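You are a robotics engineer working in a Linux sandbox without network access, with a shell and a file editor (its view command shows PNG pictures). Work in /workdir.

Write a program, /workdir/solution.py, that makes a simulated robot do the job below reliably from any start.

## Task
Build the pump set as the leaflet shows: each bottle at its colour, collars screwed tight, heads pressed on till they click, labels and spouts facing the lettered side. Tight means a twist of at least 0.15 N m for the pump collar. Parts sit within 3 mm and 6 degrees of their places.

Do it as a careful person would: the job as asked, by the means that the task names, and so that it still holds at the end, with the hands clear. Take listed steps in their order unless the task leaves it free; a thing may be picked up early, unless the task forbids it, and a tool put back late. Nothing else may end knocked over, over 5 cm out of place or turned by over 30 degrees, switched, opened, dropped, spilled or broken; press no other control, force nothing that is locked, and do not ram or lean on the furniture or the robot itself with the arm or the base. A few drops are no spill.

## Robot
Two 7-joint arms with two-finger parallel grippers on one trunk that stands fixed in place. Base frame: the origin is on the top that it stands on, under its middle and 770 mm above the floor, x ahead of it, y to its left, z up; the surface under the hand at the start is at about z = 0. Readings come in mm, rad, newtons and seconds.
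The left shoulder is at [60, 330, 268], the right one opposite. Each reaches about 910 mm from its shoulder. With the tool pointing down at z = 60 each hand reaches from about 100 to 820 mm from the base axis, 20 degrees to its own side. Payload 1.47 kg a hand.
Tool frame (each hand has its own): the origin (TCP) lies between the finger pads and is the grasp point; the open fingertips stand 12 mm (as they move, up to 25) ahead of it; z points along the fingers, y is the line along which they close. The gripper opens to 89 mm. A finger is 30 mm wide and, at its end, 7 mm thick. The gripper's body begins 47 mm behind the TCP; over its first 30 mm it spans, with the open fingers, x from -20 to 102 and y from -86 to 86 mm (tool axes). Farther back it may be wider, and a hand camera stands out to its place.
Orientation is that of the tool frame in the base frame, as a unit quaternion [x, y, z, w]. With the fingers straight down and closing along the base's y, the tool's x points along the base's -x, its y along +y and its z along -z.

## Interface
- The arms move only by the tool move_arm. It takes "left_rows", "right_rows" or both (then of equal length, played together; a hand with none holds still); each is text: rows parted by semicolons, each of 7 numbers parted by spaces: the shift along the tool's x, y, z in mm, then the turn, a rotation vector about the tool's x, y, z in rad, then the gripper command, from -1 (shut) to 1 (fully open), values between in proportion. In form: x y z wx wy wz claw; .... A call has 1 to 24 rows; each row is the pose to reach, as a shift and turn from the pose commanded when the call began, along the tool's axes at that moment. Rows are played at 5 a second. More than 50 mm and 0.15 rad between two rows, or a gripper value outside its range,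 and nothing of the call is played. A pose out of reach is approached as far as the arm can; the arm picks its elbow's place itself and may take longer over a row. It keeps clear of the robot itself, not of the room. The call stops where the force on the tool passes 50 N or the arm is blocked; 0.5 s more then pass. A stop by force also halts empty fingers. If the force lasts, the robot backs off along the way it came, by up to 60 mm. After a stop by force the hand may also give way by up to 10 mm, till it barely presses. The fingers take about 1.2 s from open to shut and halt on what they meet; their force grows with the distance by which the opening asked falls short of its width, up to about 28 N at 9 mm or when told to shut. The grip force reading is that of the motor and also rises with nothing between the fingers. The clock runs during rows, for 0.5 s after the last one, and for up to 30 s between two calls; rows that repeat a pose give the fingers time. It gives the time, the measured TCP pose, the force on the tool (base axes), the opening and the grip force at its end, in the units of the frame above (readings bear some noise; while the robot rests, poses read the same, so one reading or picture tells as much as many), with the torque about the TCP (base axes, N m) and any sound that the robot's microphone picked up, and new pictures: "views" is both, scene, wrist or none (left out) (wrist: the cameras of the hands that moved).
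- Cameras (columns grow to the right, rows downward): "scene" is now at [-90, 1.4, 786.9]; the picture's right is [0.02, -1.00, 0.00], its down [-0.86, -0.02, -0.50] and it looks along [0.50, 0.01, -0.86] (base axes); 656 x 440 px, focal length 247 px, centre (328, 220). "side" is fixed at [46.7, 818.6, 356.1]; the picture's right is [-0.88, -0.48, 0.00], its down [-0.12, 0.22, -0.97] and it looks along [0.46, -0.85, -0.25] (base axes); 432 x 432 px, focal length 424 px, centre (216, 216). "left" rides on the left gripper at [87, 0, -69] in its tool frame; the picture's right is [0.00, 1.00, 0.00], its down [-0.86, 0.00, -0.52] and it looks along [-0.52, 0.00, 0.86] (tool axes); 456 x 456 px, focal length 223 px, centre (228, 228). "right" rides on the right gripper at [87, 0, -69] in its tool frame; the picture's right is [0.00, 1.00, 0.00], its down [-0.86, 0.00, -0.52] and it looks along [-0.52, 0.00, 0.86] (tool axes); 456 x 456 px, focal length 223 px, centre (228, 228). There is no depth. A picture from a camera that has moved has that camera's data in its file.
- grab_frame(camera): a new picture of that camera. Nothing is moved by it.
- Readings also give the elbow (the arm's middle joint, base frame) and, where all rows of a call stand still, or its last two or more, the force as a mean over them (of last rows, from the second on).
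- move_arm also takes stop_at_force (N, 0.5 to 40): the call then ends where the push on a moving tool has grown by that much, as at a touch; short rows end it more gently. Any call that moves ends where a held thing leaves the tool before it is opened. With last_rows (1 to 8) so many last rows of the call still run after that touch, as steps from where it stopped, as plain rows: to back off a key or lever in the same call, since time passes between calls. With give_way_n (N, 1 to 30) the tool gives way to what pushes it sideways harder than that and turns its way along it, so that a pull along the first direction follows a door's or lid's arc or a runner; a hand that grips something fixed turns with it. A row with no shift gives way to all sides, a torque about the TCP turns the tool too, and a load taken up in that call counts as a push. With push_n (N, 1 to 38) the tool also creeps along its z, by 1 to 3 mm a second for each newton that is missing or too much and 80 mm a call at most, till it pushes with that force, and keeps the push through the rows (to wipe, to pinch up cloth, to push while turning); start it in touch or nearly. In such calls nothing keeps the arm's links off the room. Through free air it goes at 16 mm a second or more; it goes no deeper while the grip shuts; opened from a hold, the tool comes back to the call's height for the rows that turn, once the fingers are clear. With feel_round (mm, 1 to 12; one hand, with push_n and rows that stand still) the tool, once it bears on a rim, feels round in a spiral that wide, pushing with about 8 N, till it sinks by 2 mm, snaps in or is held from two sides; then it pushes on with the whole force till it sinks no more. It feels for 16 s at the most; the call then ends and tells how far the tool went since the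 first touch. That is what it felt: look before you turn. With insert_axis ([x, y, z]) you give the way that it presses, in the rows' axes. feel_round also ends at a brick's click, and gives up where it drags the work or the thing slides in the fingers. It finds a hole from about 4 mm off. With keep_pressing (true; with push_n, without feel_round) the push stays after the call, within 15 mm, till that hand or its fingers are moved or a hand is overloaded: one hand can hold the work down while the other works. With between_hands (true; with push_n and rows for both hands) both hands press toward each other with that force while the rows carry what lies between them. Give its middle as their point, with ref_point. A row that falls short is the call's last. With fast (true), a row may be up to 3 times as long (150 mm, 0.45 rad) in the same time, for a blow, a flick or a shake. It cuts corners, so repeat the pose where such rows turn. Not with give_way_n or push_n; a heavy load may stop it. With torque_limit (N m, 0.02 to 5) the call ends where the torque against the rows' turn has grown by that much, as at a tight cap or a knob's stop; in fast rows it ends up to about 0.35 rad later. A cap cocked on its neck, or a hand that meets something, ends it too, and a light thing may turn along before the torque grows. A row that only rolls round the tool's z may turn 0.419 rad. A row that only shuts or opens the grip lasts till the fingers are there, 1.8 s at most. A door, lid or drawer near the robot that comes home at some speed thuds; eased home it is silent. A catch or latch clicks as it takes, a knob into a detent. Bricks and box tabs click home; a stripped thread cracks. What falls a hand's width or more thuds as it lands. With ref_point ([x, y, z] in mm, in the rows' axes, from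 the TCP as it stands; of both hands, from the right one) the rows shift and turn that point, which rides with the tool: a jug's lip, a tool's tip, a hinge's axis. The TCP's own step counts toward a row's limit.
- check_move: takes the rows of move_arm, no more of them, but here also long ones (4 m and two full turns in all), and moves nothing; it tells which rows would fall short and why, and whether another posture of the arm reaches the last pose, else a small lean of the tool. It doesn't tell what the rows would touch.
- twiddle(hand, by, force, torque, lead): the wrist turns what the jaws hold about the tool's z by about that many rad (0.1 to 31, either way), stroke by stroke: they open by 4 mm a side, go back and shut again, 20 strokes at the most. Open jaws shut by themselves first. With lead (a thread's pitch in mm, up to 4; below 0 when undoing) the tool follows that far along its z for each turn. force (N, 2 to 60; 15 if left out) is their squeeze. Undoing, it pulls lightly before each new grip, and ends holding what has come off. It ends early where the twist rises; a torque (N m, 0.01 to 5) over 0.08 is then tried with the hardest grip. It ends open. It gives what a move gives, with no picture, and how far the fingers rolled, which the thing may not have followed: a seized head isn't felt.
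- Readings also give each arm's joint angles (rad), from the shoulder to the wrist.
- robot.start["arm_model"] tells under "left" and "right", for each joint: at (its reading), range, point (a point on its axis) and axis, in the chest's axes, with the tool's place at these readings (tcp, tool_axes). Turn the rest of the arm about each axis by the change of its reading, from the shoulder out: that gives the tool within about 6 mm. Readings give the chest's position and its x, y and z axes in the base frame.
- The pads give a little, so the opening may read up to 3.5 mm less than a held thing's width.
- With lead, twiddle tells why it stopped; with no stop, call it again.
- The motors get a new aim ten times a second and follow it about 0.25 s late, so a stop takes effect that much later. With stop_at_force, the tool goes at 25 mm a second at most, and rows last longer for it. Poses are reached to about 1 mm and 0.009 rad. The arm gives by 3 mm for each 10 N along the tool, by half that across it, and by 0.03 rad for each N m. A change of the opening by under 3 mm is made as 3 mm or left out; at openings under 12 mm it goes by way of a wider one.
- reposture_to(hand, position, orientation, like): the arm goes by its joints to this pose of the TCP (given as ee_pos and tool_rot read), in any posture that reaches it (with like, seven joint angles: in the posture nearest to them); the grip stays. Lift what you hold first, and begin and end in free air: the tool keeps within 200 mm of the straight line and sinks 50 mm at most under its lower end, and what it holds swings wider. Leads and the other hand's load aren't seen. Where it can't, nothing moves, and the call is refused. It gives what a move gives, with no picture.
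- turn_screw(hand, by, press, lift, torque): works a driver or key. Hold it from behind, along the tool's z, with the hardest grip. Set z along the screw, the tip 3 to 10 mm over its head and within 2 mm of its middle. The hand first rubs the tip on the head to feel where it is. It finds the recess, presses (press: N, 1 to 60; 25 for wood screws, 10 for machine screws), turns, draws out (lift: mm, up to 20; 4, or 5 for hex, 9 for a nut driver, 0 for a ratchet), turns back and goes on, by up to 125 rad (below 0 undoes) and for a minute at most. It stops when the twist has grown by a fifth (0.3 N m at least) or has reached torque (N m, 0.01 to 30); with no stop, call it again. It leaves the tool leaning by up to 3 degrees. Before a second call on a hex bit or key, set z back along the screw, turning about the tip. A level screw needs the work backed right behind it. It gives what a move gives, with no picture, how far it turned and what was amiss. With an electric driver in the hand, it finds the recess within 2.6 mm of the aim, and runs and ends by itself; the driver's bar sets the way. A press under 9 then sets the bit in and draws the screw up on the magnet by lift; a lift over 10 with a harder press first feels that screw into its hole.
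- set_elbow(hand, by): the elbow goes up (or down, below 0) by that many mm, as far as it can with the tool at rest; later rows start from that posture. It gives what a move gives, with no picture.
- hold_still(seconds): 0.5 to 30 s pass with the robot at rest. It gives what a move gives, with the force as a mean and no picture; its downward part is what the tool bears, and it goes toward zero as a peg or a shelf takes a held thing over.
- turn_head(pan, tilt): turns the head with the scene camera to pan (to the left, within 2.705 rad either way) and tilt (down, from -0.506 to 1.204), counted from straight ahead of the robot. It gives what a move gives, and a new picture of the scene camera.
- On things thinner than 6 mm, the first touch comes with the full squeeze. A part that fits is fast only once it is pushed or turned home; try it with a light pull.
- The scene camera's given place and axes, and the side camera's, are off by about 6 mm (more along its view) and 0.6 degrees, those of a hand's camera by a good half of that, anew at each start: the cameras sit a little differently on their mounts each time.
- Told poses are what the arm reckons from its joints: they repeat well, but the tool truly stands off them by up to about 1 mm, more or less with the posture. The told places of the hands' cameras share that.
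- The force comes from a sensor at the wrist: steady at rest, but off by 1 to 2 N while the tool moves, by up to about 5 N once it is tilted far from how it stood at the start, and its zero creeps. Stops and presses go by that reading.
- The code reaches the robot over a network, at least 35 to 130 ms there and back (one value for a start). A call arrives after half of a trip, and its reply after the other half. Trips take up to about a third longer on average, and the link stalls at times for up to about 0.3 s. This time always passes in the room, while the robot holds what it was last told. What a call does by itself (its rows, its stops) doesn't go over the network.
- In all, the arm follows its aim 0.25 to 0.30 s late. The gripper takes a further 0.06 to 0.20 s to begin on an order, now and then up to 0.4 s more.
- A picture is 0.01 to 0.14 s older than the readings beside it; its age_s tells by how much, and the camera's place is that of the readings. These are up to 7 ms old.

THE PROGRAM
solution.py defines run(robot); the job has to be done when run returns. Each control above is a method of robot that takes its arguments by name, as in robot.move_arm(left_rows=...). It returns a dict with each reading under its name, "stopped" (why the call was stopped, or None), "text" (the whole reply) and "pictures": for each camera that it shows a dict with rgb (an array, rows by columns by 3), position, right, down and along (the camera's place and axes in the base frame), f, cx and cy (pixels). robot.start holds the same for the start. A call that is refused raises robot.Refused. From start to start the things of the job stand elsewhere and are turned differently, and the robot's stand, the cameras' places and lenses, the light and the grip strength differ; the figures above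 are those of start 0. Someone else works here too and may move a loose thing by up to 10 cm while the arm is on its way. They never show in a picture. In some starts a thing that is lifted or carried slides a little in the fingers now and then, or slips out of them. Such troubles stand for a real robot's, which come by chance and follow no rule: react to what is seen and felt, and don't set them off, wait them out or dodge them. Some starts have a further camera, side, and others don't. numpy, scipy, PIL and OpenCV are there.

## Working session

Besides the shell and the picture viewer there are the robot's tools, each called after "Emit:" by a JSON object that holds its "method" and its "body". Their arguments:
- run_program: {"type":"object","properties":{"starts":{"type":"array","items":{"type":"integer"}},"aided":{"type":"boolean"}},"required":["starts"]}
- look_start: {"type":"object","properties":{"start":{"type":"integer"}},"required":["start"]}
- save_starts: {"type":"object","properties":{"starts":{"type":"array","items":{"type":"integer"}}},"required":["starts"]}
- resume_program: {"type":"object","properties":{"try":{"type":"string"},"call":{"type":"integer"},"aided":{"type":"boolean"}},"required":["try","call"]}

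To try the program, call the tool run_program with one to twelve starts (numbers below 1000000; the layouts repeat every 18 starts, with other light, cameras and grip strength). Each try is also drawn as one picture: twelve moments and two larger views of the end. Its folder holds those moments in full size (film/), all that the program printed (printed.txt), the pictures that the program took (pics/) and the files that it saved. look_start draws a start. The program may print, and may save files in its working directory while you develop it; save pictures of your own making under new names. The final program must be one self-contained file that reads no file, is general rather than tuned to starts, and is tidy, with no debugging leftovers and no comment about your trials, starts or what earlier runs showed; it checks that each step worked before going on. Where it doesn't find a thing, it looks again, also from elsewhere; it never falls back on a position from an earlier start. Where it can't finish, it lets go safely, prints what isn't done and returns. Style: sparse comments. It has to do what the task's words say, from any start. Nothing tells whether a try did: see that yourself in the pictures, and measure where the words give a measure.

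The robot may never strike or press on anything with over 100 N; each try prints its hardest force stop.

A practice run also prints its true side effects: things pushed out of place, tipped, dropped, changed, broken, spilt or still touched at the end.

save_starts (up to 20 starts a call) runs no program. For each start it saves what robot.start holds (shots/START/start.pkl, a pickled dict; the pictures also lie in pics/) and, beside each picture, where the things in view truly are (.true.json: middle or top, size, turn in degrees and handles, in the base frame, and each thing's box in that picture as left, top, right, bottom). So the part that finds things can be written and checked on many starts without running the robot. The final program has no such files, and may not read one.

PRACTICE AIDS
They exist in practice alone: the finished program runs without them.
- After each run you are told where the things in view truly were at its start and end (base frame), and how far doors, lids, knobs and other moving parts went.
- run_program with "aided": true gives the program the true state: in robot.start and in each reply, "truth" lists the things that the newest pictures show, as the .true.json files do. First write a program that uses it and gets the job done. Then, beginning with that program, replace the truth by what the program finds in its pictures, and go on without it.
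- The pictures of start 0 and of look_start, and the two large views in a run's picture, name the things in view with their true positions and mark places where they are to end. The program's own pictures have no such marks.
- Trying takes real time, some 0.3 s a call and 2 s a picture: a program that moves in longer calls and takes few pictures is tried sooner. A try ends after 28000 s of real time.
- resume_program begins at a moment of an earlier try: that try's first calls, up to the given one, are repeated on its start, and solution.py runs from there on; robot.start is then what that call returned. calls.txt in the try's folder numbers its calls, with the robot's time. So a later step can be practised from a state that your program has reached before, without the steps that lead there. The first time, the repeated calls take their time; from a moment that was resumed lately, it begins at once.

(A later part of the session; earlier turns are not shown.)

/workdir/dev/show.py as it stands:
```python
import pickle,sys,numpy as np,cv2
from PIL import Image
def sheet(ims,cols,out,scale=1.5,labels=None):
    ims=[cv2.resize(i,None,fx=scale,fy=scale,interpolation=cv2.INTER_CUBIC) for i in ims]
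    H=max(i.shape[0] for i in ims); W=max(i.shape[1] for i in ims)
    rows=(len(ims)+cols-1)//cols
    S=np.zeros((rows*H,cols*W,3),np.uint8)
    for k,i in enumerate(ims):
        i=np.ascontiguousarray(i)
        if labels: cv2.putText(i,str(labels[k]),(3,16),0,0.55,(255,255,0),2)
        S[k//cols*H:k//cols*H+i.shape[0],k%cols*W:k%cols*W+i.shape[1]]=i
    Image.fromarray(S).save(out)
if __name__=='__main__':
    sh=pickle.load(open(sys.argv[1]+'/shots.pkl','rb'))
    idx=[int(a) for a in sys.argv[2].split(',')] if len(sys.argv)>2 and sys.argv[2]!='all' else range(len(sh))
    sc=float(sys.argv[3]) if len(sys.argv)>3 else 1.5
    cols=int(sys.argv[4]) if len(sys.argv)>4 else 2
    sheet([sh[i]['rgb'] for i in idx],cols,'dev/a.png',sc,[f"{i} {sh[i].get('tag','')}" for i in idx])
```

```bash
cd /workdir && cat src/30_fit.py src/50_arm.py
```

```text
# ---------------------------------------------------------------- fitting shapes to pictures

class Mount:
    """Where a camera sits on what carries it."""

    def __init__(self, told):
        self.told, self.T = told, told.copy()


class View:
    def __init__(self, picture, mount, carrier, width=None):
        self.rgb = picture["rgb"].astype(np.float32)
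        red, _, blue = cv2.split(self.rgb)
        self.layers = np.dstack([self.rgb, 255 * (red - blue) / (red + blue + 30)])
        self.f, self.centre = picture["f"], np.array([picture["cx"], picture["cy"]]) - 0.5
        self.size = np.array(self.rgb.shape[1::-1])
        self.mount, self.carrier, self.width = mount, carrier, width
        self.hidden = np.zeros(self.rgb.shape[:2], np.uint8)
        if width is not None:
            self.cover(finger_pads(width) + finger_backs(width) + PALM, carrier, 3)

    @property
    def T(self):
        return self.carrier @ self.mount.T

    @property
    def eye(self):
        return self.T[:3, 3]

    def pixels(self, X):
        c = apply(inv(self.T), X)
        return self.centre + self.f * c[..., :2] / np.maximum(c[..., 2:], 1.0)

    def rays(self, uv):
        n = (np.asarray(uv, float) - self.centre) / self.f
        return np.concatenate([n, np.ones_like(n[..., :1])], -1) @ self.T[:3, :3].T

    def on_level(self, uv, z):
        rays = self.rays(uv)
        return self.eye + rays * (z - self.eye[2]) / np.minimum(rays[..., 2:], -0.05)

    def scale(self, X):
        """Pixels to the mm at X."""
        return self.f / max(apply(inv(self.T), X)[2], 1.0)

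    def inside(self, uv, edge=2):
        return ((uv >= edge) & (uv <= self.size - 1 - edge)).all(-1)

    def sample(self, image, uv, smooth=cv2.INTER_LINEAR):
        grid = np.asarray(uv, np.float32).reshape(-1, 1, 2)
        parts = [cv2.remap(image, grid[i:i + 30000], None, smooth, borderMode=cv2.BORDER_REPLICATE)
                 for i in range(0, len(grid), 30000)]
        return np.concatenate(parts).reshape(uv.shape[:-1] + image.shape[2:])

    def clear(self, uv):
        return self.inside(uv) & (self.sample(self.hidden, uv, cv2.INTER_NEAREST) == 0)

    def silhouette(self, pieces, T, grow=0):
        mask = np.zeros_like(self.hidden)
        for piece in pieces:
            X = apply(T, piece.points)
            if apply(inv(self.T), X)[:, 2].max() > 5:
                hull = cv2.convexHull(np.clip(self.pixels(X), -2e4, 2e4).astype(np.float32))
                cv2.fillConvexPoly(mask, np.round(hull * 16).astype(np.int32), 1, shift=4)
        return cv2.dilate(mask, disc(grow)) if grow else mask

    def cover(self, pieces, T, grow):
        self.hidden |= self.silhouette(pieces, T, grow)


def disc(r):
    return cv2.getStructuringElement(cv2.MORPH_ELLIPSE, (2 * r + 1, 2 * r + 1))


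class Body:
    """A shape at a pose, which a fit may change by about slack (shift and turn, base axes)."""

    def __init__(self, pieces, T, slack=(20, 20, 20, 0.5, 0.5, 0.5), pivot=(0, 0, 0), held=False, screens=()):
        self.pieces, self.T, self.guess = pieces, T.copy(), T.copy()
        self.slack, self.pivot = np.maximum(np.array(slack, float), 1e-5), np.array(pivot, float)
        self.held, self.screens = held, screens
        self.support, self.count = 0.0, 0

    def seen_from(self, view):
        return view.carrier @ self.T if self.held else self.T


def outline(body, view, spacing=2.5):
    """The visible edge points of a body, with their outward normals in the picture and their tones."""
    T = body.seen_from(view)
    eye = apply(inv(T), view.eye)
    solids = [p for p in body.pieces if p.facing is None]
    found = [(np.zeros((0, 3)), np.zeros((0, 2)), np.zeros((0, 4)))]
    for piece in body.pieces:
        if piece.facing is not None and np.dot(unit(eye - piece.middle), piece.facing) < 0.2:
            continue
        X = apply(T, piece.points)
        if apply(inv(view.T), X)[:, 2].min() < 15:
            continue
        uv = view.pixels(X)
        order = cv2.convexHull(uv.astype(np.float32), returnPoints=False)[:, 0]
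        step = uv[np.roll(order, -1)] - uv[order]
        length = np.linalg.norm(step, axis=1)
        ends = np.cumsum(length)
        along = np.arange(spacing / 2, ends[-1], spacing)
        if len(along) < 3:
            continue
        i = np.searchsorted(ends, along)
        part = (1 - (ends[i] - along) / length[i])[:, None]
        P = piece.points[order[i]] * (1 - part) + piece.points[np.roll(order, -1)[i]] * part
        normal = unit(step[i])[:, ::-1] * (1, -1)
        at = view.pixels(apply(T, P))
        keep = view.inside(at) if body.held == "fingers" else view.clear(at)
        if not keep.any():
            continue
        P, normal, at = P[keep], normal[keep], at[keep]
        keep = np.ones(len(P), bool)
        beside = view.rays(at + 1.5 * normal) @ T[:3, :3]
        for other in solids:
            if other is piece:
                continue
            if piece.facing is None:
                keep &= np.isinf(other.entry(eye, beside))
            else:
                keep &= other.entry(eye, P - eye) > 1 - 1.5 / norm(eye)
        for pieces, S in body.screens:
            local = inv(view.carrier @ S if body.held else S) @ T
            for other in pieces:
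                keep &= other.entry(apply(local, eye), (P - eye) @ local[:3, :3].T, 1.0) > 0.985
        tone = np.zeros(4) if piece.tone is None else piece.tone
        found.append((P[keep], normal[keep], np.tile(tone, (keep.sum(), 1))))
    return [np.concatenate(column) for column in zip(*found)]


def find_edges(view, at, normal, tone, span):
    """For each outline point: how far along its normal the picture's edge lies, and how strong that is."""
    s = np.arange(-span - 1.5, span + 1.51, 0.5)
    line = at[:, None] + s[None, :, None] * normal[:, None]
    side = normal[:, None, ::-1] * (1, -1)
    profile = sum(view.sample(view.layers, line + k * side, cv2.INTER_CUBIC) for k in (-1, 0, 1)) / 3
    slope = profile[:, 4:] - profile[:, :-4]
    s = s[2:-2]
    strength = np.where(tone.any(1)[:, None], (slope * tone[:, None]).sum(2), np.linalg.norm(slope, axis=2) / 1.5)
    peak = (strength[:, 1:-1] >= strength[:, :-2]) & (strength[:, 1:-1] > strength[:, 2:])
    merit = np.where(peak, np.minimum(strength[:, 1:-1], 60) * np.exp(-0.5 * (s[1:-1] / span) ** 2), 0)
    k, row = merit.argmax(1) + 1, np.arange(len(at))
    a, b, c = strength[row, k - 1], strength[row, k], strength[row, k + 1]
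    offset = s[k] + 0.25 * np.clip((c - a) / np.maximum(2 * b - a - c, 1e-6), -1, 1)
    return offset, np.where(merit.max(1) > 0, b, 0)


def refine(bodies, views, spans=(6, 4, 2, 1.5), mount=None):
    """Moves the bodies, and the camera's mount if given, till the outlines lie on the pictures' edges."""
    n = 6 * len(bodies)
    for span in spans:
        pairs = []
        for (b, body), view in itertools.product(enumerate(bodies), views):
            P, normal, tone = outline(body, view)
            if len(P):
                at = view.pixels(apply(body.seen_from(view), P))
                offset, strength = find_edges(view, at, normal, tone, span)
                pairs.append((b, view, P, normal, at + normal * offset[:, None], np.clip((strength - 6) / 20, 0, 1)))
        for _ in range(4):
            H, g = np.zeros((n + 6, n + 6)), np.zeros(n + 6)
            hits = np.zeros((len(bodies), 2))
            for b, view, P, normal, edge, weight in pairs:
                body = bodies[b]
                T = body.seen_from(view)
                X = apply(T, P)
                c = apply(inv(view.T), X)
                miss = ((view.pixels(X) - edge) * normal).sum(1)
                pull = view.f / c[:, 2:] * np.column_stack([normal, -(normal * c[:, :2]).sum(1) / c[:, 2]])
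                own = pull @ (body.T @ inv(T) @ view.T)[:3, :3].T
                J = np.zeros((len(P), n + 6))
                J[:, 6 * b:6 * b + 6] = np.hstack([own, np.cross((P - body.pivot) @ body.T[:3, :3].T, own)])
                J[:, n:] = -np.hstack([pull, np.cross(c, pull)])
                w = weight / (1 + (miss / (0.3 * span)) ** 2) ** 2
                H += J.T @ (J * w[:, None])
                g += J.T @ (w * miss)
                hits[b] += ((weight > 0.2) & (np.abs(miss) < 0.9)).sum(), len(P)
            slack = np.concatenate([body.slack for body in bodies] + [(2, 2, 3, 0.006, 0.006, 0.006) if mount else [1e-7] * 6])
            drift = [np.append(apply(body.T, body.pivot) - apply(body.guess, body.pivot), rotvec(body.T @ inv(body.guess)))
                     for body in bodies]
            moved = inv(mount.told) @ mount.T if mount else np.eye(4)
            drift = np.concatenate(drift + [moved[:3, 3], rotvec(moved)])
            step = -np.linalg.solve(H + np.diag(slack ** -2), g + drift / slack ** 2)
            for b, body in enumerate(bodies):
                centre = apply(body.T, body.pivot)
                body.T = pose(centre + step[6 * b:6 * b + 3], step[6 * b + 3:6 * b + 6]) @ pose(-centre) @ body.T
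                body.support, body.count = hits[b, 0] / max(hits[b, 1], 1), int(hits[b, 1])
            if mount:
                mount.T = mount.T @ pose(step[n:n + 3], step[n + 3:])
    return bodies[0]


# ---------------------------------------------------------------- arms

class Setback(Exception):
    """A step that did not work out; it may be tried again."""


def turn_between(A, B):
    """The rotation vectors that turn each A into its B."""
    sine = np.cross(A, B, axis=1).sum(2) / 2
    size = np.maximum(np.linalg.norm(sine, axis=1), 1e-9)
    return sine * (np.arctan2(size, ((A * B).sum((1, 2)) - 1) / 2) / size)[:, None]


class Chain:
    """An arm's kinematics, for many postures at once."""

    def __init__(self, model, chest):
        self.at, (self.low, self.high) = np.array(model["at"]), np.array(model["range"]).T
        self.points, self.axes = np.array(model["point"]) + chest, unit(model["axis"])
        self.tool = frame(np.array(model["tcp"]) + chest, model["tool_axes"][2], model["tool_axes"][0])
        self.skew = [np.cross(np.eye(3), axis) for axis in self.axes]

    def forward(self, q):
        T = np.tile(np.eye(4), (len(q), 1, 1))
        points, axes = np.zeros((2, len(q), 7, 3))
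        for i, K in enumerate(self.skew):
            points[:, i] = T[:, :3, :3] @ self.points[i] + T[:, :3, 3]
            axes[:, i] = T[:, :3, :3] @ self.axes[i]
            a = (q[:, i] - self.at[i])[:, None, None]
            T[:, :3, :3] = T[:, :3, :3] @ (np.eye(3) + np.sin(a) * K + (1 - np.cos(a)) * (K @ K))
            T[:, :3, 3] = points[:, i] - T[:, :3, :3] @ self.points[i]
        return points, axes, T @ self.tool

    def solve(self, q, goal, rounds, tidy=0.0):
        """Postures near q that reach the goals, and by how much they miss. tidy lifts the elbow and eases the joints."""
        for left in range(rounds, -1, -1):
            points, axes, T = self.forward(q)
            turn = turn_between(T[:, :3, :3], goal[:, :3, :3])
            miss = np.hstack([(goal[:, :3, 3] - T[:, :3, 3]) / 300, turn])
            if not left:
                return q, 300 * np.linalg.norm(miss, axis=1)
            J = np.concatenate([np.cross(axes, T[:, None, :3, 3] - points) / 300, axes], 2)
            wish = np.zeros_like(q)
            if tidy and left > 4:
                wish[:, :3] = np.cross(axes[:, :3], points[:, 3:4] - points[:, :3])[..., 2] / 400
                wish[:, 2] -= 0.25 * q[:, 2]
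                wish += 1.5 * (np.maximum(self.low + 0.5 - q, 0) - np.maximum(q - self.high + 0.5, 0))
                wish *= tidy
            rest = miss - (wish[:, None] @ J)[:, 0]
            step = wish + (J @ np.linalg.solve(J.transpose(0, 2, 1) @ J + 1e-3 * np.eye(6), rest[..., None]))[..., 0]
            step /= np.maximum(np.abs(step).max(1, keepdims=True) / 0.4, 1)
            q = np.clip(q + step, self.low + 0.02, self.high - 0.02)

    def margin(self, q):
        return np.minimum(q - self.low, self.high - q).min(-1)


def blend(A, B, part):
    T = A @ pose(turn=part * rotvec(inv(A) @ B))
    T[:3, 3] = A[:3, 3] + part * (B[:3, 3] - A[:3, 3])
    return T


def skin(pieces, spacing):
    """Points on the surfaces of the pieces, about so far apart."""
    found = []
    for piece in pieces:
        if piece.facing is None:
            X = piece.points
            for a, b, c in X[ConvexHull(X).simplices]:
                n = int(max(norm(a - b), norm(b - c), norm(a - c)) / spacing) + 1
                i, j = np.triu_indices(n + 1)
                found.append(a + np.outer(n - j, b - a) / n + np.outer(i, c - a) / n)
    found = np.vstack(found)
    return found[np.unique(np.round(found / spacing), axis=0, return_index=True)[1]]


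@functools.lru_cache(None)
def hand_skin(width):
    backs = finger_backs(width)
    return np.vstack([skin(finger_pads(width) + backs[::3], 4), skin(backs[1::3] + backs[2::3] + PALM + LENS, 10)])


def nearest(solids, X, within=60.0):
    """The distance from each point to the nearest of the solids or the table, up to a limit."""
    flat = X.reshape(-1, 3)
    room = np.minimum(flat[:, 2], within)
    for pieces, T in solids:
        local = apply(inv(T), flat)
        for piece in pieces:
            if piece.facing is None:
                near = np.flatnonzero(((local - piece.middle) ** 2).sum(1) < (piece.radius + within) ** 2)
                room[near] = np.minimum(room[near], piece.distance(local[near]))
    return room.reshape(X.shape[:-1])


class Arm:
    def __init__(self, robot, name, state):
        self.robot, self.name, self.state = robot, name, state
        self.chain = Chain(state["arm_model"][name], np.array(state["chest position"], float))
        self.side = 1 if name == "left" else -1
        self.mount = Mount(CAMERA)
        self.opening, self.load, self.other = OPEN, None, None

    @property
    def T(self):
        return pose(self.state[self.name + "_ee_pos"], Rotation.from_quat(self.state[self.name + "_tool_rot"]).as_rotvec())

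    @property
    def q(self):
        return np.array(self.state[self.name + "_joint angles"], float)

    @property
    def width(self):
        return float(self.state[self.name + "_grip_width"])

    @property
    def force(self):
        return np.array(self.state[self.name + "_wrist_force"], float)

    def call(self, control, **arguments):
        reply = getattr(self.robot, control)(**arguments)
        self.state.update({key: value for key, value in reply.items() if key != "pictures"})
        return reply

    def view(self, picture):
        carrier = frame(picture["position"], picture["along"], picture["right"]) @ inv(CAMERA)
        carrier[:3, 3] = self.T[:3, 3]
        return View(picture, self.mount, carrier, self.width)

    def look(self):
        return self.view(self.call("grab_frame", camera=self.name)["pictures"][self.name])

    def balls(self, q, width, load=None):
        """Spheres that enclose the arm (the first 11), the hand and what it holds."""
        points, _, T = self.chain.forward(q)
        chain = [(0, 3, t, r) for t, r in ((0.3, 72), (0.55, 70), (0.8, 70), (1, 80))]
        chain += [(3, 4, t, r) for t, r in ((0.22, 70), (0.42, 58), (0.62, 52), (0.82, 55), (1, 62))]
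        chain += [(4, 6, 0.5, 56), (4, 6, 1, 46)]
        arm = np.stack([points[:, a] * (1 - t) + points[:, b] * t for a, b, t, _ in chain], 1)
        y, knee = width / 2 + 5, np.interp(width, (0, 89), (44, 72))
        hand = [(88, 0, -82, 25), (55, 0, -112, 14), (-42, 0, -100, 28)]
        for s in (-1, 1):
            hand += [(0, 18 * s, -120, 42), (0, 20 * s, -72, 36), (0, knee * s, -55, 20),
                     (0, y * s, reach(width) - 14, 18), (0, (y + 6) * s, reach(width) - 40, 20)]
        hand = np.array(hand + ([] if load is None else list(load)), float)
        centres = np.concatenate([arm, hand[:, :3] @ T[:, :3, :3].transpose(0, 2, 1) + T[:, None, :3, 3]], 1)
        return centres, np.array([c[3] for c in chain] + list(hand[:, 3]), float)

    def room(self, q, solids, width, load=None, hand_too=True):
        """How much room the arm has in each posture: to the things, to its own foot and to the other arm."""
        centres, radii = self.balls(q, width, load)
        count = len(radii) if hand_too else 11
        room = (nearest(solids, centres[:, :count], 140) - radii[:count]).min(1)
        for arm, first in ((self, 7), (self.other, 0)):
            offset = centres[:, first:] - arm.chain.points[0]
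            offset[..., 2] = np.maximum(offset[..., 2], 0)
            bulge = np.interp(centres[:, first:, 2], (130, 220), (48, 62))
            room = np.minimum(room, (np.linalg.norm(offset, axis=2) - bulge - radii[first:]).min(1))
        theirs, sizes = self.other.balls(self.other.q[None], self.other.width)
        apart = np.linalg.norm(centres[:, :count, None] - theirs, axis=3) - radii[:count, None] - sizes
        return np.minimum(room, apart.min((1, 2)))

    def postures(self, paths, solids, width, roll=(0, 0)):
        """For each path of tool poses: the cost of the best posture that can follow it, and that posture at its start.

        roll is how far the tool must be free to turn about its z at the path's end.
        """
        paths = np.array(paths)
        chain, shoulder = self.chain, self.chain.points[0]
        seeds = np.array([(0, -0.3, 0, 2.2, j5, j6, j7) for j7 in (-2, 0, 2)
                          for j5, j6 in ((0, 1.2), (1.4, 1), (-1.4, 1), (2.6, -1), (-2.6, -1))], float)
        goals = np.repeat(paths, len(seeds), 0)
        q = np.tile(seeds, (len(paths), 1))
        way = goals[:, -1, :3, 3] - 200 * goals[:, -1, :3, 2] - shoulder
        q[:, 0] = np.arctan2(way[:, 1], way[:, 0]) * chain.axes[0, 2]
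        q, miss = chain.solve(q, goals[:, -1], 45, tidy=0.5)
        alive = np.flatnonzero(miss < 1)
        costs, starts = np.full(len(goals), np.inf), q.copy()
        if len(alive):
            q, goals = q[alive], goals[alive]
            _, axes, T = chain.forward(q)
            sense = (axes[:, 6] * T[:, :3, 2]).sum(1)
            margin = np.min([chain.margin(q + np.outer(sense * r, np.eye(7)[6])) for r in roll], 0)
            room, worst = self.room(q, solids, width, hand_too=False), np.zeros(len(q))
            for k in range(paths.shape[1] - 1, 0, -1):
                for part in (0.34, 0.67, 1):
                    goal = np.repeat([blend(path[k], path[k - 1], part) for path in paths], len(seeds), 0)[alive]
                    q, miss = chain.solve(q, goal, 5)
                    margin, worst = np.minimum(margin, chain.margin(q)), np.maximum(worst, miss)
                room = np.minimum(room, self.room(q, solids, width, hand_too=False))
            elbow = chain.forward(q)[0][:, 3, 2]
            cost = (0.12 * np.abs(q - self.q).max(1) + 6 * np.maximum(0.45 - margin, 0) + np.maximum(35 - room, 0) / 15
                    + np.maximum(540 - elbow, 0) / 100 + 0.5 * (q[:, 5] < 0) + 0.2 * np.abs(q[:, 2]))
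            costs[alive] = np.where((worst < 1.5) & (margin > 0.1) & (room > 2), cost, np.inf)
            starts[alive] = q
        best = costs.reshape(len(paths), -1).argmin(1) + len(seeds) * np.arange(len(paths))
        return costs[best], starts[best]

    def route(self, goal, solids, load):
        """Postures to pass on the way to the goal."""
        start, chain = self.q, self.chain
        ends = self.room(np.array([start, goal]), solids, self.width, load)

        def free(a, b):
            q = np.linspace(a, b, int(np.abs(a - b).max() / 0.04) + 2)
            need = np.minimum(25, np.minimum(ends[0] - 2 + 60 * np.abs(q - start).max(1), ends[1] - 2 + 60 * np.abs(q - goal).max(1)))
            return (self.room(q, solids, self.width, load) >= need).all()

        def raised(q, by):
            T = shift(z=by) @ chain.forward(q[None])[2][0]
            return chain.solve(q[None], T[None], 12)[0][0]

        height = [chain.forward(q[None])[2][0, 2, 3] for q in (start, goal)]
        if free(start, goal):
            return [goal]
        random = np.random.default_rng(0)
        for level in [200, 260, 320, 380] + [None] * 300:
            if level:
                via = [raised(q, level - z) for q, z in zip((start, goal), height) if z < level - 5]
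            else:
                lift = random.uniform(200, 400)
                ups = [raised(q, max(lift - z, 0)) for q, z in zip((start, goal), height)]
                middle = raised((start + goal) / 2, 60) + random.normal(0, random.uniform(0.2, 0.9), 7)
                via = [ups[0], np.clip(middle, chain.low + 0.2, chain.high - 0.2), ups[1]]
            stops = [start] + via + [goal]
            if via and all(free(a, b) for a, b in zip(stops, stops[1:])):
                for k in range(len(stops) - 2, 0, -1):
                    if free(stops[k - 1], stops[k + 1]):
                        del stops[k]
                return stops[1:]
        raise Setback("no free way for the %s arm" % self.name)

    def swing(self, goal, depth=0):
        """Goes by the joints to a posture, in halves where the whole is refused."""
        T = self.chain.forward(goal[None])[2][0]
        try:
            reply = self.call("reposture_to", hand=self.name, position=T[:3, 3].tolist(), like=goal.tolist(),
                              orientation=Rotation.from_matrix(T[:3, :3]).as_quat().tolist())
        except self.robot.Refused:
            if depth == 2:
                raise Setback("the %s arm was refused its way" % self.name) from None
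            self.swing((self.q + goal) / 2, depth + 1)
            return self.swing(goal, depth + 1)
        if reply["stopped"] and gap(self.T, T) > 10:
            raise Setback("the %s arm was stopped: %s" % (self.name, reply["stopped"]))

    def rows(self, poses, step, turn=0.14):
        start = last = self.T
        rows = []
        for goal in poses:
            n = max(1, int(np.ceil(max(gap(last, goal) / step, norm(rotvec(inv(last) @ goal)) / turn))))
            rows += [inv(start) @ blend(last, goal, (i + 1) / n) for i in range(n)]
            last = goal
        return rows

    def text(self, rows):
        claw = np.clip(self.opening / 44.5 - 1, -1, 1) if self.opening < OPEN else 1
        return ";".join(" ".join("%.4f" % v for v in (*row[:3, 3], *rotvec(row), claw)) for row in rows)

    def move(self, *poses, step=45.0, opening=None, **options):
        """Goes along straight lines through the poses; returns why it was stopped, if it was."""
        if opening is not None:
            self.opening = opening
        rows = self.rows(poses, step)
        if len(rows) > 24:
            start = self.T
            return (self.move(*[start @ row for row in rows[:20]], step=50, **options)
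                    or self.move(*[start @ row for row in rows[20:]], step=50, **options))
        return self.call("move_arm", **{self.name + "_rows": self.text(rows)}, **options)["stopped"]

    def grip(self, opening):
        self.move(self.T, opening=opening)
        return self.width
```

```bash
cd /workdir && cat dev/lib.py dev/xlib.py dev/e8.py dev/list2.py
```

```text
import glob,pickle,sys,json,time
for _f in sorted(glob.glob('/workdir/src/*.py')): exec(compile(open(_f).read(),_f,'exec'))
sys.path.insert(0,'/workdir/dev')
from show import sheet
def camT(p):
    return frame(p['position'],p['along'],p['right'])
def draw(view,bodies,scale=3,crop=None,span=1.5):
    im=cv2.resize(view.rgb.astype('u1'),None,fx=scale,fy=scale,interpolation=cv2.INTER_CUBIC)
    allp=[]
    for body in bodies:
        P,n,t=outline(body,view)
        if not len(P): continue
        at=view.pixels(apply(body.seen_from(view),P)); o,s=find_edges(view,at,n,t,span); allp.append(at)
        for a,oo,ss in zip(at,o,s):
            cv2.circle(im,tuple(np.round(((a+.5)*scale-.5)*16).astype(int)),14,(0,255,0) if ss>10 and abs(oo)<.9 else (255,0,255),-1,cv2.LINE_AA,4)
    if crop is not None:
        c=np.vstack(allp).mean(0) if allp else view.centre
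        M=np.float32([[1,0,crop*scale/2-c[0]*scale],[0,1,crop*scale/2-c[1]*scale]]).round()
        im=cv2.warpAffine(im,M,(int(crop*scale),)*2)
    return im
def load(run): return pickle.load(open(glob.glob('/workdir/runs/%s*/shots.pkl'%run)[0],'rb'))
def mkview(s,mount):
    st=s['state']; n=s['cam']
    carrier=frame(s['position'],s['along'],s['right'])@inv(CAMERA); carrier[:3,3]=st[n+'_ee_pos']
    return View(s,mount,carrier,st[n+'_grip_width'])
def truthT(t):
    off={'pump caddy':(0,0,20),'pump collar':(0,0,10),'pump head':(0,-13.5,11.2),'dip tube pump':(0,0,-31),'pump parts rack':(0,0,56),'leaflet':(0,0,133),'bottle board':(0,0,4)}.get(t['name'],(0,0,56))
    return pose(t['centre'],(0,0,np.radians(t['yaw'])))@pose(-np.array(off,float))
def tget(s,n): return [truthT(t) for t in s['truth'] if t['name']==n]
def fmt(T): return '%s yaw %.1f tilt %.1f'%(T[:3,3].round(1),np.degrees(heading(T)),np.degrees(tilt(T)))
np.set_printoptions(suppress=True,linewidth=160)

import pickle
SHOTS=[]
class Spy:
    """wraps the robot: logs calls and keeps pictures"""
    def __init__(s,r,verbose=False): s.r=r; s.start=r.start; s.Refused=r.Refused; s.verbose=verbose; s.truth=None; s.tag=''; s.state={k:v for k,v in r.start.items() if k not in('pictures','truth','text')}
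    def __getattr__(s,n):
        def f(**kw):
            try: o=getattr(s.r,n)(**kw)
            except s.r.Refused as e:
                print('  REFUSED',n,e); raise
            s.state.update({k:v for k,v in o.items() if k not in('pictures','truth','text')})
            if o.get('stopped') : print('  [%.1f] %s stopped: %s'%(s.state['t'],n,o['stopped'][:150]))
            extra=[l for l in o['text'].split('\n') if not l.startswith(('t:','left_','right_','chest','head pan','left joints','right joints','stopped'))]
            if extra and n!='grab_frame': print('  [%.1f] %s: %s'%(s.state['t'],n,' | '.join(extra)[:300]))
            if o.get('pictures'):
                s.truth=o.get('truth')
                for c,p in o['pictures'].items():
                    SHOTS.append(dict(p,cam=c,tag=s.tag,truth=o.get('truth'),state=dict(s.state)))
            return o
        return f
def dump(): pickle.dump(SHOTS,open('shots.pkl','wb'))
def down(p,yaw,t=0): return frame(p,-EZ,[np.cos(yaw),np.sin(yaw),0])@spin(t,EY)
def truthT(t):
    off={'pump caddy':(0,0,20),'pump collar':(0,0,10),'pump head':(0,-13.5,11.2),'dip tube pump':(0,0,-31),'pump parts rack':(0,0,56),'leaflet':(0,0,133)}.get(t['name'],(0,0,56))
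    return pose(t['centre'],(0,0,np.radians(t['yaw'])))@pose(-np.array(off,float))
def things(tr): return tr['things'] if isinstance(tr,dict) else tr
def fmt(T): return '%s yaw %.1f tilt %.1f'%(T[:3,3].round(1),np.degrees(heading(T)),np.degrees(tilt(T)))

ARM_MODEL={'left': {'at': [1.05889, -0.36826, -0.37507, 2.0197, -0.13334, 1.46765, -2.4206], 'range': [[-3.05433, 3.05433], [-2.02458, 2.05949], [-3.05433, 3.05433], [-0.05236, 3.15905], [-3.05433, 3.05433], [-1.65806, 3.10669], [-3.05433, 3.05433]], 'point': [[60.0, 330.0, 0.0], [60.0, 330.0, 0.0], [8.3, 422.0, 273.4], [47.4, 391.7, 291.0], [316.1, 169.4, 332.1], [316.1, 169.4, 332.1], [373.3, 119.3, 235.1]], 'axis': [[0.0, 0.0, -1.0], [0.8718, 0.4899, 0.0], [0.1764, -0.3139, -0.9329], [0.6438, 0.7538, -0.1319], [-0.7474, 0.6563, 0.103], [0.6599, 0.7514, 0.0004], [-0.0003, -0.0003, 1.0]], 'slides': [False, False, False, False, False, False, False], 'tcp': [373.3, 119.3, 85.3], 'tool_axes': [[-1.0, -0.0003, -0.0003], [-0.0003, 1.0, 0.0003], [0.0003, 0.0003, -1.0]]}, 'right': {'at': [1.36799, -0.62291, -0.80512, 2.17643, -0.43895, 1.44025, -2.41327], 'range': [[-3.05433, 3.05433], [-2.02458, 2.05949], [-3.05433, 3.05433], [-0.05236, 3.15905], [-3.05433, 3.05433], [-1.65806, 3.10669], [-3.05433, 3.05433]], 'point': [[60.0, -330.0, 0.0], [60.0, -330.0, 0.0], [25.6, -497.4, 238.0], [68.6, -476.1, 259.2], [350.9, -268.8, 284.3], [350.9, -268.8, 284.3], [407.8, -218.3, 187.3]], 'axis': [[0.0, 0.0, 1.0], [-0.9795, 0.2015, 0.0], [-0.1175, -0.5714, 0.8122], [-0.5608, 0.7132, 0.4206], [0.7407, 0.6592, -0.1301], [-0.6649, 0.7469, -0.0008], [0.0007, -0.0005, -1.0]], 'slides': [False, False, False, False, False, False, False], 'tcp': [407.9, -218.4, 37.5], 'tool_axes': [[-1.0, 0.0009, -0.0007], [0.0009, 1.0, -0.0005], [0.0007, -0.0005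, -1.0]]}}

class Lab:
    def __init__(s,robot):
        s.robot=robot; s.st=st=dict(robot.start); st.setdefault('arm_model',ARM_MODEL); st.setdefault('chest position',[0,0,268])
        s.L,s.R=Arm(robot,'left',st),Arm(robot,'right',st); s.L.other,s.R.other=s.R,s.L
        s.tr={}; s.solids=[(MAST,np.eye(4)),(LEAFLET,pose((700,153,0),(0,0,np.radians(-97)))),([Piece(box((100,600),(-900,-480),(0,400)))],np.eye(4))]
    def get(s,n,tr=None): return [truthT(t) for t in things(tr or s.robot.truth) if t['name']==n]
    def goto(s,arm,paths,w,roll=(0,0),extra=()):
        c,q=arm.postures(paths,s.solids,w,roll); k=c.argmin(); assert np.isfinite(c[k]),'no posture'
        for x in arm.route(q[k],s.solids+list(extra),None): arm.swing(x)
        return paths[k]
    def home(s,arm): s.goto(arm,[[down((300,340*arm.side,330),a)]*2 for a in angles(12)],OPEN)
    def show(s,arm,tag): print(' ',tag,fmt(arm.T@spin(np.pi,EY)),'F',arm.force,'M',s.st[arm.name+'_moment'],'w',arm.width,'t',s.st['t'])
    def tshow(s,*names):
        for t in things(s.robot.truth):
            if any(n in t['name'] for n in names): print('   truth',t['name'],t['centre'],t['yaw'],t['tilt'])

def run(robot):
    robot=Spy(robot)
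    try: main(robot)
    finally: dump()
def main(robot):
    lab=Lab(robot); L,R,goto=lab.L,lab.R,lab.goto
    side=([Piece(box((100,700),(-1000,-480),(0,400)))],np.eye(4))
    lab.solids=[(MAST,np.eye(4)),([Piece(box((180,900),(-480,700),(0,275)))],np.eye(4)),side]
    known={}
    def note():
        for t in robot.truth:
            key=[k for k in known if k[0]==t['name'] and (t['name'] not in('pump head','pump collar','dip tube pump') or norm(np.array(k[1])-t['centre'])<15)]
            for k in key:
                if norm(np.array(k[1])-t['centre'])>4: print('MOVED',k,t['centre'],lab.st['t'])
                del known[k]
            known[(t['name'],tuple(t['centre']))]=t
    robot.tag='survey'
    for arm,spots in ((L,[(380,90,-20),(270,190,-140),(440,340,0),(330,400,100)]),(R,[(320,-340,-100),(440,-280,0),(260,-120,140),(380,-20,20)])):
        for x,y,a in spots:
            goto(arm,[[down((x,y,330),np.radians(a))]*2],OPEN); arm.look(); note()
    get=lambda n:[t for t in known.values() if n in t['name']]
    lab.solids=[(MAST,np.eye(4)),side,(RACK+[Piece(box((-75,75),(78,102),(112,148)))],truthT(get('rack')[0]))]+[(LEAFLET,truthT(t)) for t in get('leaflet')]
    for t in get('pump bottle'): lab.solids.append(([Piece(box((-45,45),(-45,45),(-t['centre'][2],t['centre'][2]-4)))],pose(t['centre'])))
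    def around(arm,at,azs,w=OPEN):
        for a in azs:
            paths=[[down(np.array(at)+(0,0,dz),a+d,t)@shift(z=0)]*2 for dz in(0,40) for d in(0,-.3,.3) for t in (0,-.3,.3)]
            room=np.array([nearest(lab.solids,apply(p[0],hand_skin(OPEN))).min() for p in paths])
            c,q=arm.postures(paths,lab.solids,w); c=c+np.where(room>10,0,np.inf)+np.array([dz/40+abs(d)+2*abs(t) for dz in(0,40) for d in(0,-.3,.3) for t in (0,-.3,.3)])
            k=c.argmin()
            if not np.isfinite(c[k]): print('no view',at,a); continue
            try:
                for x in arm.route(q[k],lab.solids,None): arm.swing(x)
            except Setback as e: print('setback',e,at,a); continue
            arm.look(); note()
    def out(arm,at): v=np.array(at)-arm.chain.points[0]; return np.arctan2(v[1],v[0])
    for arm in (R,L):
        robot.tag='cal'; c=np.array(get('caddy')[0]['centre'])+(0,0,130); a=out(arm,c); around(arm,c,(a-2.1,a,a+2.1))
        robot.tag='close'
        if arm is R:
            for t in get('pump head')+get('pump collar'):
                if t['tilt']>5 or t['centre'][2]<17 or t is get('pump head')[0]:
                    c=np.array(t['centre'])+(0,0,85); a=out(arm,c); around(arm,c,(a-1.6,a,a+1.6))
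            goto(R,[[down((300,-340,330),a)]*2 for a in angles(12)],OPEN)
        else:
            for t in get('pump bottle'):
                if t['tilt']>5 or t['centre'][0]<230:
                    c=np.array([*t['centre'][:2],170]); a=out(arm,c); around(arm,c,(a-1.6,a,a+1.6))
    print(list(known.values()))
import json,glob,pickle
for s in range(18):
    seen={}
    for f in glob.glob(f'shots/{s}/pics/*.true.json'):
        for t in json.load(open(f))['things']:
            seen[(t['name'],tuple(t['centre']))]=t
    sh={'pump caddy':'CAD','pump parts rack':'RACK','bottle board':'BRD','leaflet':'LF','pump collar':'c','pump head':'h','teal pump bottle':'T','purple pump bottle':'P','orange pump bottle':'O'}
    out=[]
    for k in sorted(seen):
        t=seen[k]
        if t['name']=='dip tube pump' and t['tilt']==0: continue
        if t['name'] not in sh: continue
        n=sh.get(t['name'],t['name'])
        out.append('%s(%d,%d,%d|%d%s)'%(n,*t['centre'],t.get('yaw',0),('/%d'%t['tilt']) if t.get('tilt') else ''))
    print(s,' '.join(out))
```

```bash
cd /workdir && python3 dev/list2.py; cat dev/e5.py dev/e7.py dev/show.py; ls runs/014_start0; cat runs/014_start0/calls.txt | cut -c1-260 | head -80
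```

```text
0 O(219,232,24|175/90) CAD(366,63,20|28) c(335,-89,16|161/26) c(378,-313,16|-7/22) c(378,-225,18|-25) h(265,-353,11|56/180) h(268,-100,19|149) h(281,-200,19|-90) P(402,281,64|-161) T(343,367,64|156)
1 BRD(375,272,4|-90) O(329,300,64|-148) CAD(378,75,20|88) c(377,-255,18|-91) c(378,-193,18|-91) c(380,-131,18|-91) h(202,-188,11|-18/180) h(317,-245,19|5) h(334,-108,19|-171) RACK(373,-192,56|-91) P(482,300,64|176) T(406,288,64|-70)
2 LF(590,69,133|-80) O(183,388,64|-94) CAD(275,108,20|-131) c(287,-313,16|-144/22) c(290,-88,16|45/23) c(296,-244,18|-123) h(134,-119,11|-19/180) h(197,-259,19|150) h(231,-200,19|-90) RACK(315,-200,56|-90) P(433,383,64|-89) T(305,380,64|-90)
3 LF(633,132,133|-76) O(197,219,61|131/13) CAD(276,51,20|38) c(329,-362,15|145/21) c(337,-266,18|-19) c(360,-172,18|122) h(190,-164,19|-129) h(229,-333,19|-127) h(282,-235,19|1) RACK(328,-248,56|-85) P(440,299,64|-111) T(314,329,64|24)
4 LF(637,-43,133|-92) O(261,327,64|-81) CAD(352,43,20|120) c(367,-237,18|-62) c(386,-288,18|-89) c(394,-160,18|-134) h(240,-258,8|-45/75) h(277,-164,19|-89) h(284,-302,19|-18) RACK(380,-226,56|-89) P(448,267,64|-90) T(349,281,64|2)
5 O(252,221,64|-96) CAD(333,39,20|-1) c(330,-338,15|102/21) c(390,-161,18|-90) c(425,-218,18|58) h(272,-212,19|46) h(292,-142,19|150) h(302,-286,19|-90) RACK(385,-223,56|-90) P(464,233,64|-97) T(344,256,64|-65)
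6 LF(586,110,133|-87) O(118,215,24|0/90) CAD(341,7,20|-65) c(290,-300,18|110) c(305,-406,18|-22) c(332,-197,16|21/22) h(210,-217,19|14) h(225,-319,19|45) h(226,-396,19|31) P(388,272,64|70) T(297,280,64|-53)
7 LF(637,153,133|-81) O(188,361,64|71) CAD(341,119,20|-12) c(285,-223,18|38) c(289,-310,18|112) c(335,-109,18|-118) h(201,-47,11|-79/180) h(206,-205,19|66) h(212,-322,19|-6) RACK(306,-205,56|-86) P(516,415,24|29/90) T(314,377,64|25)
8 O(239,334,64|-120) CAD(351,2,20|-179) c(369,-204,18|-101) c(387,-268,18|12) c(412,-116,18|164) h(223,-238,19|-59) h(260,-113,19|-110) h(283,-186,19|-101) RACK(365,-203,56|-101) P(516,370,62|49/15) T(367,290,64|-82)
9 O(173,156,24|20/90) CAD(329,-22,20|-140) c(381,-229,18|88) c(385,-342,18|84) c(405,-396,18|-171) h(263,-452,9|-5/90) h(270,-148,11|-137/180) h(283,-243,19|-89) RACK(367,-304,56|-89) P(490,273,64|-122) T(362,249,64|41)
10 BRD(349,350,4|-93) LF(659,160,133|-94) O(229,385,64|-14) CAD(339,101,20|67) c(363,-86,15|45/21) c(390,-182,18|-2) c(399,-269,18|-11) h(196,-335,11|39/180) h(253,-189,19|117) h(255,-103,19|179) RACK(365,-200,56|-90) P(475,324,64|-57) T(333,368,64|86)
11 BRD(360,317,4|-90) LF(669,166,133|-80) O(273,276,64|-27) CAD(312,114,20|178) c(340,-267,18|3) c(403,-110,18|-122) c(429,-215,18|119) h(236,-115,8|-124/75) h(273,-314,19|81) h(275,-180,19|76) RACK(385,-208,56|-90) P(487,293,64|35) T(385,341,64|167)
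12 BRD(343,335,4|-84) LF(693,101,133|-93) O(221,298,64|-107) CAD(342,122,20|-74) c(335,-196,18|-160) c(348,-266,18|-93) c(367,-111,18|126) h(247,-238,19|48) h(254,-337,8|7/75) h(308,-99,19|-166) RACK(347,-204,56|-93) P(414,369,64|-70) T(322,362,64|58)
13 BRD(264,392,4|-87) LF(560,155,133|-92) O(166,426,64|-99) CAD(260,206,20|-159) c(182,-188,18|-179) c(239,-31,16|-142/26) c(250,-229,18|148) h(130,-123,19|-33) h(166,-30,19|-180) h(172,-238,19|81) RACK(222,-141,56|-90) P(342,378,64|-137) T(262,363,64|141)
14 O(280,329,24|-28/90) CAD(323,21,20|-143) c(335,-368,18|-111) c(351,-196,18|70) c(360,-294,18|-108) h(212,-251,10|-116/24) h(249,-347,19|-13) h(280,-195,19|-10) RACK(355,-292,56|-108) P(459,201,64|108) T(367,185,64|130)
15 O(238,329,64|45) CAD(349,77,20|-154) c(355,-120,18|165) c(399,-295,18|-90) c(405,-241,18|-156) h(226,-59,9|-107/90) h(320,-310,11|123) h(339,-203,19|46) RACK(365,-200,56|-90) P(409,195,24|136/90) T(373,325,64|-176)
16 BRD(354,398,4|-93) LF(669,209,133|-89) O(258,357,64|164) CAD(309,163,20|-122) c(379,-45,18|103) c(427,-130,18|-138) c(429,-238,16|103/23) h(298,-47,19|25) h(312,-124,19|-90) h(325,-211,19|159) RACK(396,-125,56|-90) P(471,321,61|-133/12) T(403,434,64|-45)
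17 BRD(309,382,4|-78) LF(609,208,133|-100) O(177,477,24|-147/90) CAD(290,139,20|37) c(316,-102,18|-88) c(318,-164,18|-88) c(333,-242,18|-16) h(220,-80,19|142) h(234,-147,19|78) h(263,-234,19|169) RACK(313,-164,56|-88) P(415,377,64|98) T(324,348,64|8)
def main(robot):
    lab=Lab(robot); L,R,goto,show,tshow=lab.L,lab.R,lab.goto,lab.show,lab.tshow
    tr=robot.start['truth']
    caddy=lab.get('pump caddy',tr)[0]; rack=lab.get('pump parts rack',tr)[0]
    lab.solids+=[(RACK,rack)]
    bottles={c:lab.get(c+' pump bottle',tr)[0] for c in COLOURS}; pumps=lab.get('dip tube pump',tr)
    ex=lambda:[(BOTTLE,T) for T in bottles.values()]
    seen={}; lab.home(L)
    goto(R,[[down(caddy[:3,3]+(0,0,150),b)]*2 for b in angles(12)],OPEN); R.call('hold_still',seconds=2); R.look(); caddy=lab.get('pump caddy')[0]
    for arm in (R,L):
        vs=[]
        for a,z in ((0,130),(2.1,130),(4.2,130)):
            robot.tag='cal'
            goto(arm,[[down(caddy[:3,3]+(0,0,z)-20*np.array([np.cos(b),np.sin(b),0]),b)]*2 for b in (a-.3,a,a+.3)],OPEN,extra=ex()); vs.append(arm.look())
        caddy=lab.get('pump caddy')[0]
        fing=Body(finger_pads(OPEN),np.eye(4),[0]*6,held='fingers',screens=[(finger_backs(OPEN),np.eye(4))])
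        refine([fing],vs,(10,8,6,4,2),arm.mount)
        cb=Body(CADDY,caddy,(20,20,.7,.001,.001,.1)); refine([cb,fing],vs,(6,4,2,1.5,1.5),arm.mount)
        m=inv(CAMERA)@arm.mount.T; print(arm.name,'mount',m[:3,3].round(2).tolist(),rotvec(m).round(5).tolist(),'caddy',fmt(cb.T),cb.support,fing.support); tshow('caddy')
        seen[arm.name]=cb.T
        if arm is R: lab.home(R)
    robot.tag='bottle'
    for k,c in enumerate(COLOURS):
        B=bottles[c]
        G=[frame((0,0,90),-EZ,s*EX) for s in(1,-1)]
        L.opening=OPEN
        path=goto(L,[[shift(z=70)@B@g,B@g] for g in G],70,extra=ex()); g=inv(B)@path[1]
        v=L.look(); b=Body(BOTTLE,lab.get(c+' pump bottle')[0],(5,5,1,.01,.01,.1)); refine([b],[v]); print('bottle',fmt(b.T),b.support); B=b.T
        L.move(B@g,opening=66); L.grip(0); show(L,'grip'); L.move(shift(z=130)@B@g); 
        v=L.look(); tshow(c); show(L,'up')
        del bottles[c]
        P=seen['left']@shift(PITCH*(k-1))
        goto(L,[[P@shift(z=130)@g,P@shift(z=5)@g]],48,extra=ex())
        L.move(P@shift(z=48)@g); L.move(P@shift(z=46)@g); show(L,'over'); L.look(); tshow(c,'caddy')
        L.move(P@shift(z=-4)@g,step=5,stop_at_force=5); show(L,'in'); print('bottom',(L.T@inv(g))[:3,3])
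        L.grip(62); L.move(shift(z=70)@L.T); v=L.look(); tshow(c,'caddy')
        b=Body(BOTTLE,P@shift(z=5),(5,5,3,.01,.01,.1),screens=[(CADDY[:1],seen['left'])]); refine([b],[v]); print('bottle',fmt(b.T),b.support)
        bottles[c]=b.T
    lab.home(L)
    robot.tag='pump'
    for k,U in enumerate(pumps):
        path=goto(R,[[down(U[:3,3]+(0,0,70),a),down(U[:3,3]+(0,0,29),a)] for a in (0,np.pi)],30,extra=ex())
        R.grip(34); v=R.look(); b=Body(PUMP[2:],U,(5,5,.5,.005,.005,0)); refine([b],[v]); print('pump',fmt(b.T),b.support)
        T=path[1].copy(); T[:2,3]=b.T[:2,3]; R.move(T); R.grip(0); show(R,'grip'); g=inv(b.T)@R.T; R.move(shift(z=135)@R.T); R.look(); show(R,'up')
        P=seen['right']@shift(PITCH*(k-1)); N=P[:3,3]
        path=goto(R,[[down(N+(0,0,265),a),down(N+(0,0,146),a)] for a in angles(12)],14,extra=ex())
        v=R.look()
        R.move(shift(z=-60)@path[0],step=10,stop_at_force=4); show(R,'half')
        R.move(shift(z=-10)@path[1],step=5,stop_at_force=4); show(R,'in'); R.grip(40); R.move(shift(z=30)@R.T); R.look(); tshow('dip',COLOURS[k],'caddy')
        R.move(shift(z=40)@R.T)
    R.look()
def brief(o): print('   ',[l for l in o['text'].split('\n') if not l.startswith(('left','right_','chest','head pan','t:'))])
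def main(robot):
    lab=Lab(robot); L,R,goto,show,tshow=lab.L,lab.R,lab.goto,lab.show,lab.tshow
    R.opening=0
    R.mount.T=CAMERA@pose([-0.32, 1.63, 1.59],[0.01048, -0.00291, -0.00556])
    caddy=pose((377.1,75.1,0),(0,0,np.radians(88.4))); rack=pose((373,-192,0),(0,0,np.radians(-91)))
    lab.solids+=[(RACK,rack),(CADDY,caddy)]+[(BOTTLE+[Piece(lathe((8,112),(8,150)))],caddy@shift(PITCH*k,0,12)) for k in(-1,0,1)]
    robot.tag='collar'
    def coll():
        for t in things(robot.truth):
            if t['name'] in('pump caddy','pump collar','pump head') and t['centre'][1]>-30: print('   truth',t['name'],t['centre'],t['yaw'],t['tilt'])
    for i in range(6):
        ax=R.chain.forward(R.q[None]); sense=ax[1][0,6]@ax[2][0,:3,2]
        room=(R.chain.high[6]-R.q[6]) if sense>0 else (R.q[6]-R.chain.low[6])
        n=int(min(room-.3,5.5)/.25); print('room',room,n)
        if n>0:
            txt=';'.join('0 0 0 0 0 %.3f -1'%(.25*(j+1)) for j in range(n))
            o=R.call('move_arm',right_rows=txt,torque_limit=.2,push_n=4)
            show(R,'turned %d'%n); brief(o); R.look(); coll()
            if o['stopped']: break
        R.grip(43); z=R.T[2,3]
        room=(R.q[6]-R.chain.low[6]) if sense>0 else (R.chain.high[6]-R.q[6]); n=int(min(room-.3,5.8)/.4)
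        R.call('move_arm',right_rows=';'.join('0 0 0 0 0 %.3f %.3f'%(-.4*(j+1),43/44.5-1) for j in range(n))); R.grip(0); show(R,'regrip')
    for tq in (.25,.35,.5):
        o=R.call('twiddle',hand='right',by=2,torque=tq,lead=2.5); show(R,'tw %.2f'%tq); brief(o); R.look(); coll()
    R.grip(46); R.move(shift(z=40)@R.T); R.look(); R.move(shift(z=40)@R.T)
    robot.tag='head'
    for k,(c,yaw) in enumerate([((334,-108,19),-171),((317,-245,19),5)]):
        H=truthT(dict(name='pump head',centre=c,yaw=yaw))
        G=[frame((0,0,34.5),-EZ,s*EY) for s in(1,-1)]
        path=goto(R,[[shift(z=150)@H@g,H@g] for g in G],40); g=inv(H)@path[1]
        R.move(shift(z=40)@path[1],opening=38); v=R.look(); b=Body(HEAD,H,(5,5,.5,.005,.005,.1)); refine([b],[v]); print('head',fmt(b.T),b.support)
        R.move(b.T@g); R.grip(0); show(R,'grip'); R.move(shift(z=190)@R.T); R.look()
        P=caddy@shift(PITCH*(k-1),0,12)
        path=goto(R,[[P@shift(z=175)@g,P@shift(z=135)@g]],25)
        R.look(); R.move(P@shift(z=156)@g); R.look(); coll()
        R.move(P@shift(z=135)@g,step=3,stop_at_force=3); show(R,'touch'); print('socket',(R.T@inv(g))[:3,3]); R.look(); coll()
        if k==0: o=R.call('move_arm',right_rows=R.text([np.eye(4)]*10),push_n=25,feel_round=3); brief(o)
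        else:
            for f in (6,10,14,18,22,26):
                o=R.call('move_arm',right_rows=R.text([np.eye(4)]*8),push_n=f); brief(o); show(R,'push %d'%f)
        show(R,'press'); print('socket',(R.T@inv(g))[:3,3]); R.look(); coll()
        R.grip(40); R.move(shift(z=40)@R.T); R.look(); coll()
    for a in (0,1.6,3.1):
        goto(R,[[down(caddy[:3,3]+(0,-30,230),b)]*2 for b in (a-.2,a,a+.2)],40); R.look()
import pickle,sys,numpy as np,cv2
from PIL import Image
def sheet(ims,cols,out,scale=1.5,labels=None):
    ims=[cv2.resize(i,None,fx=scale,fy=scale,interpolation=cv2.INTER_CUBIC) for i in ims]
    H=max(i.shape[0] for i in ims); W=max(i.shape[1] for i in ims)
    rows=(len(ims)+cols-1)//cols
    S=np.zeros((rows*H,cols*W,3),np.uint8)
    for k,i in enumerate(ims):
        i=np.ascontiguousarray(i)
        if labels: cv2.putText(i,str(labels[k]),(3,16),0,0.55,(255,255,0),2)
        S[k//cols*H:k//cols*H+i.shape[0],k%cols*W:k%cols*W+i.shape[1]]=i
    Image.fromarray(S).save(out)
if __name__=='__main__':
    sh=pickle.load(open(sys.argv[1]+'/shots.pkl','rb'))
    idx=[int(a) for a in sys.argv[2].split(',')] if len(sys.argv)>2 and sys.argv[2]!='all' else range(len(sh))
    sc=float(sys.argv[3]) if len(sys.argv)>3 else 1.5
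    cols=int(sys.argv[4]) if len(sys.argv)>4 else 2
    sheet([sh[i]['rgb'] for i in idx],cols,'dev/a.png',sc,[f"{i} {sh[i].get('tag','')}" for i in idx])
calls.txt
film
film.png
pics
printed.txt
shots.pkl
solution.py
1 3.9 s reposture_to
2 4.0 s grab_frame
3 7.3 s reposture_to
4 7.4 s grab_frame
5 10.3 s reposture_to
6 10.5 s grab_frame
7 13.0 s reposture_to
8 13.2 s grab_frame
9 14.9 s reposture_to
10 17.3 s reposture_to
11 19.3 s reposture_to
12 20.4 s reposture_to
13 20.5 s grab_frame
14 23.2 s reposture_to
15 23.3 s grab_frame
16 26.2 s reposture_to
17 26.3 s grab_frame
18 29.5 s reposture_to
19 29.6 s grab_frame
20 32.5 s reposture_to
21 32.6 s grab_frame
22 35.9 s reposture_to
23 36.0 s grab_frame
24 39.3 s reposture_to
25 39.4 s grab_frame
26 44.5 s reposture_to
27 44.5 s grab_frame
28 47.3 s reposture_to
29 47.4 s grab_frame
30 50.1 s reposture_to
31 50.2 s grab_frame
32 54.6 s reposture_to
33 55.9 s reposture_to
34 56.0 s grab_frame
35 57.8 s reposture_to
36 62.5 s reposture_to
37 65.2 s reposture_to
38 65.2 s grab_frame
39 67.6 s reposture_to
40 72.0 s reposture_to
41 73.4 s reposture_to
42 73.5 s grab_frame
43 74.9 s reposture_to
44 78.8 s reposture_to
45 80.0 s reposture_to
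46 80.2 s grab_frame
47 81.5 s reposture_to
48 84.1 s reposture_to
49 84.2 s grab_frame
50 85.6 s reposture_to
51 88.3 s reposture_to
52 89.5 s reposture_to
53 89.6 s grab_frame
54 95.1 s reposture_to
55 97.7 s reposture_to
56 99.0 s reposture_to
57 99.1 s grab_frame
58 104.5 s reposture_to
59 109.5 s reposture_to
60 109.5 s grab_frame
61 112.9 s reposture_to
62 113.0 s grab_frame
63 116.3 s reposture_to
64 116.4 s grab_frame
65 120.4 s reposture_to
66 120.5 s grab_frame
67 124.5 s reposture_to
68 124.6 s grab_frame
69 125.7 s reposture_to
70 129.9 s reposture_to
71 130.0 s grab_frame
```

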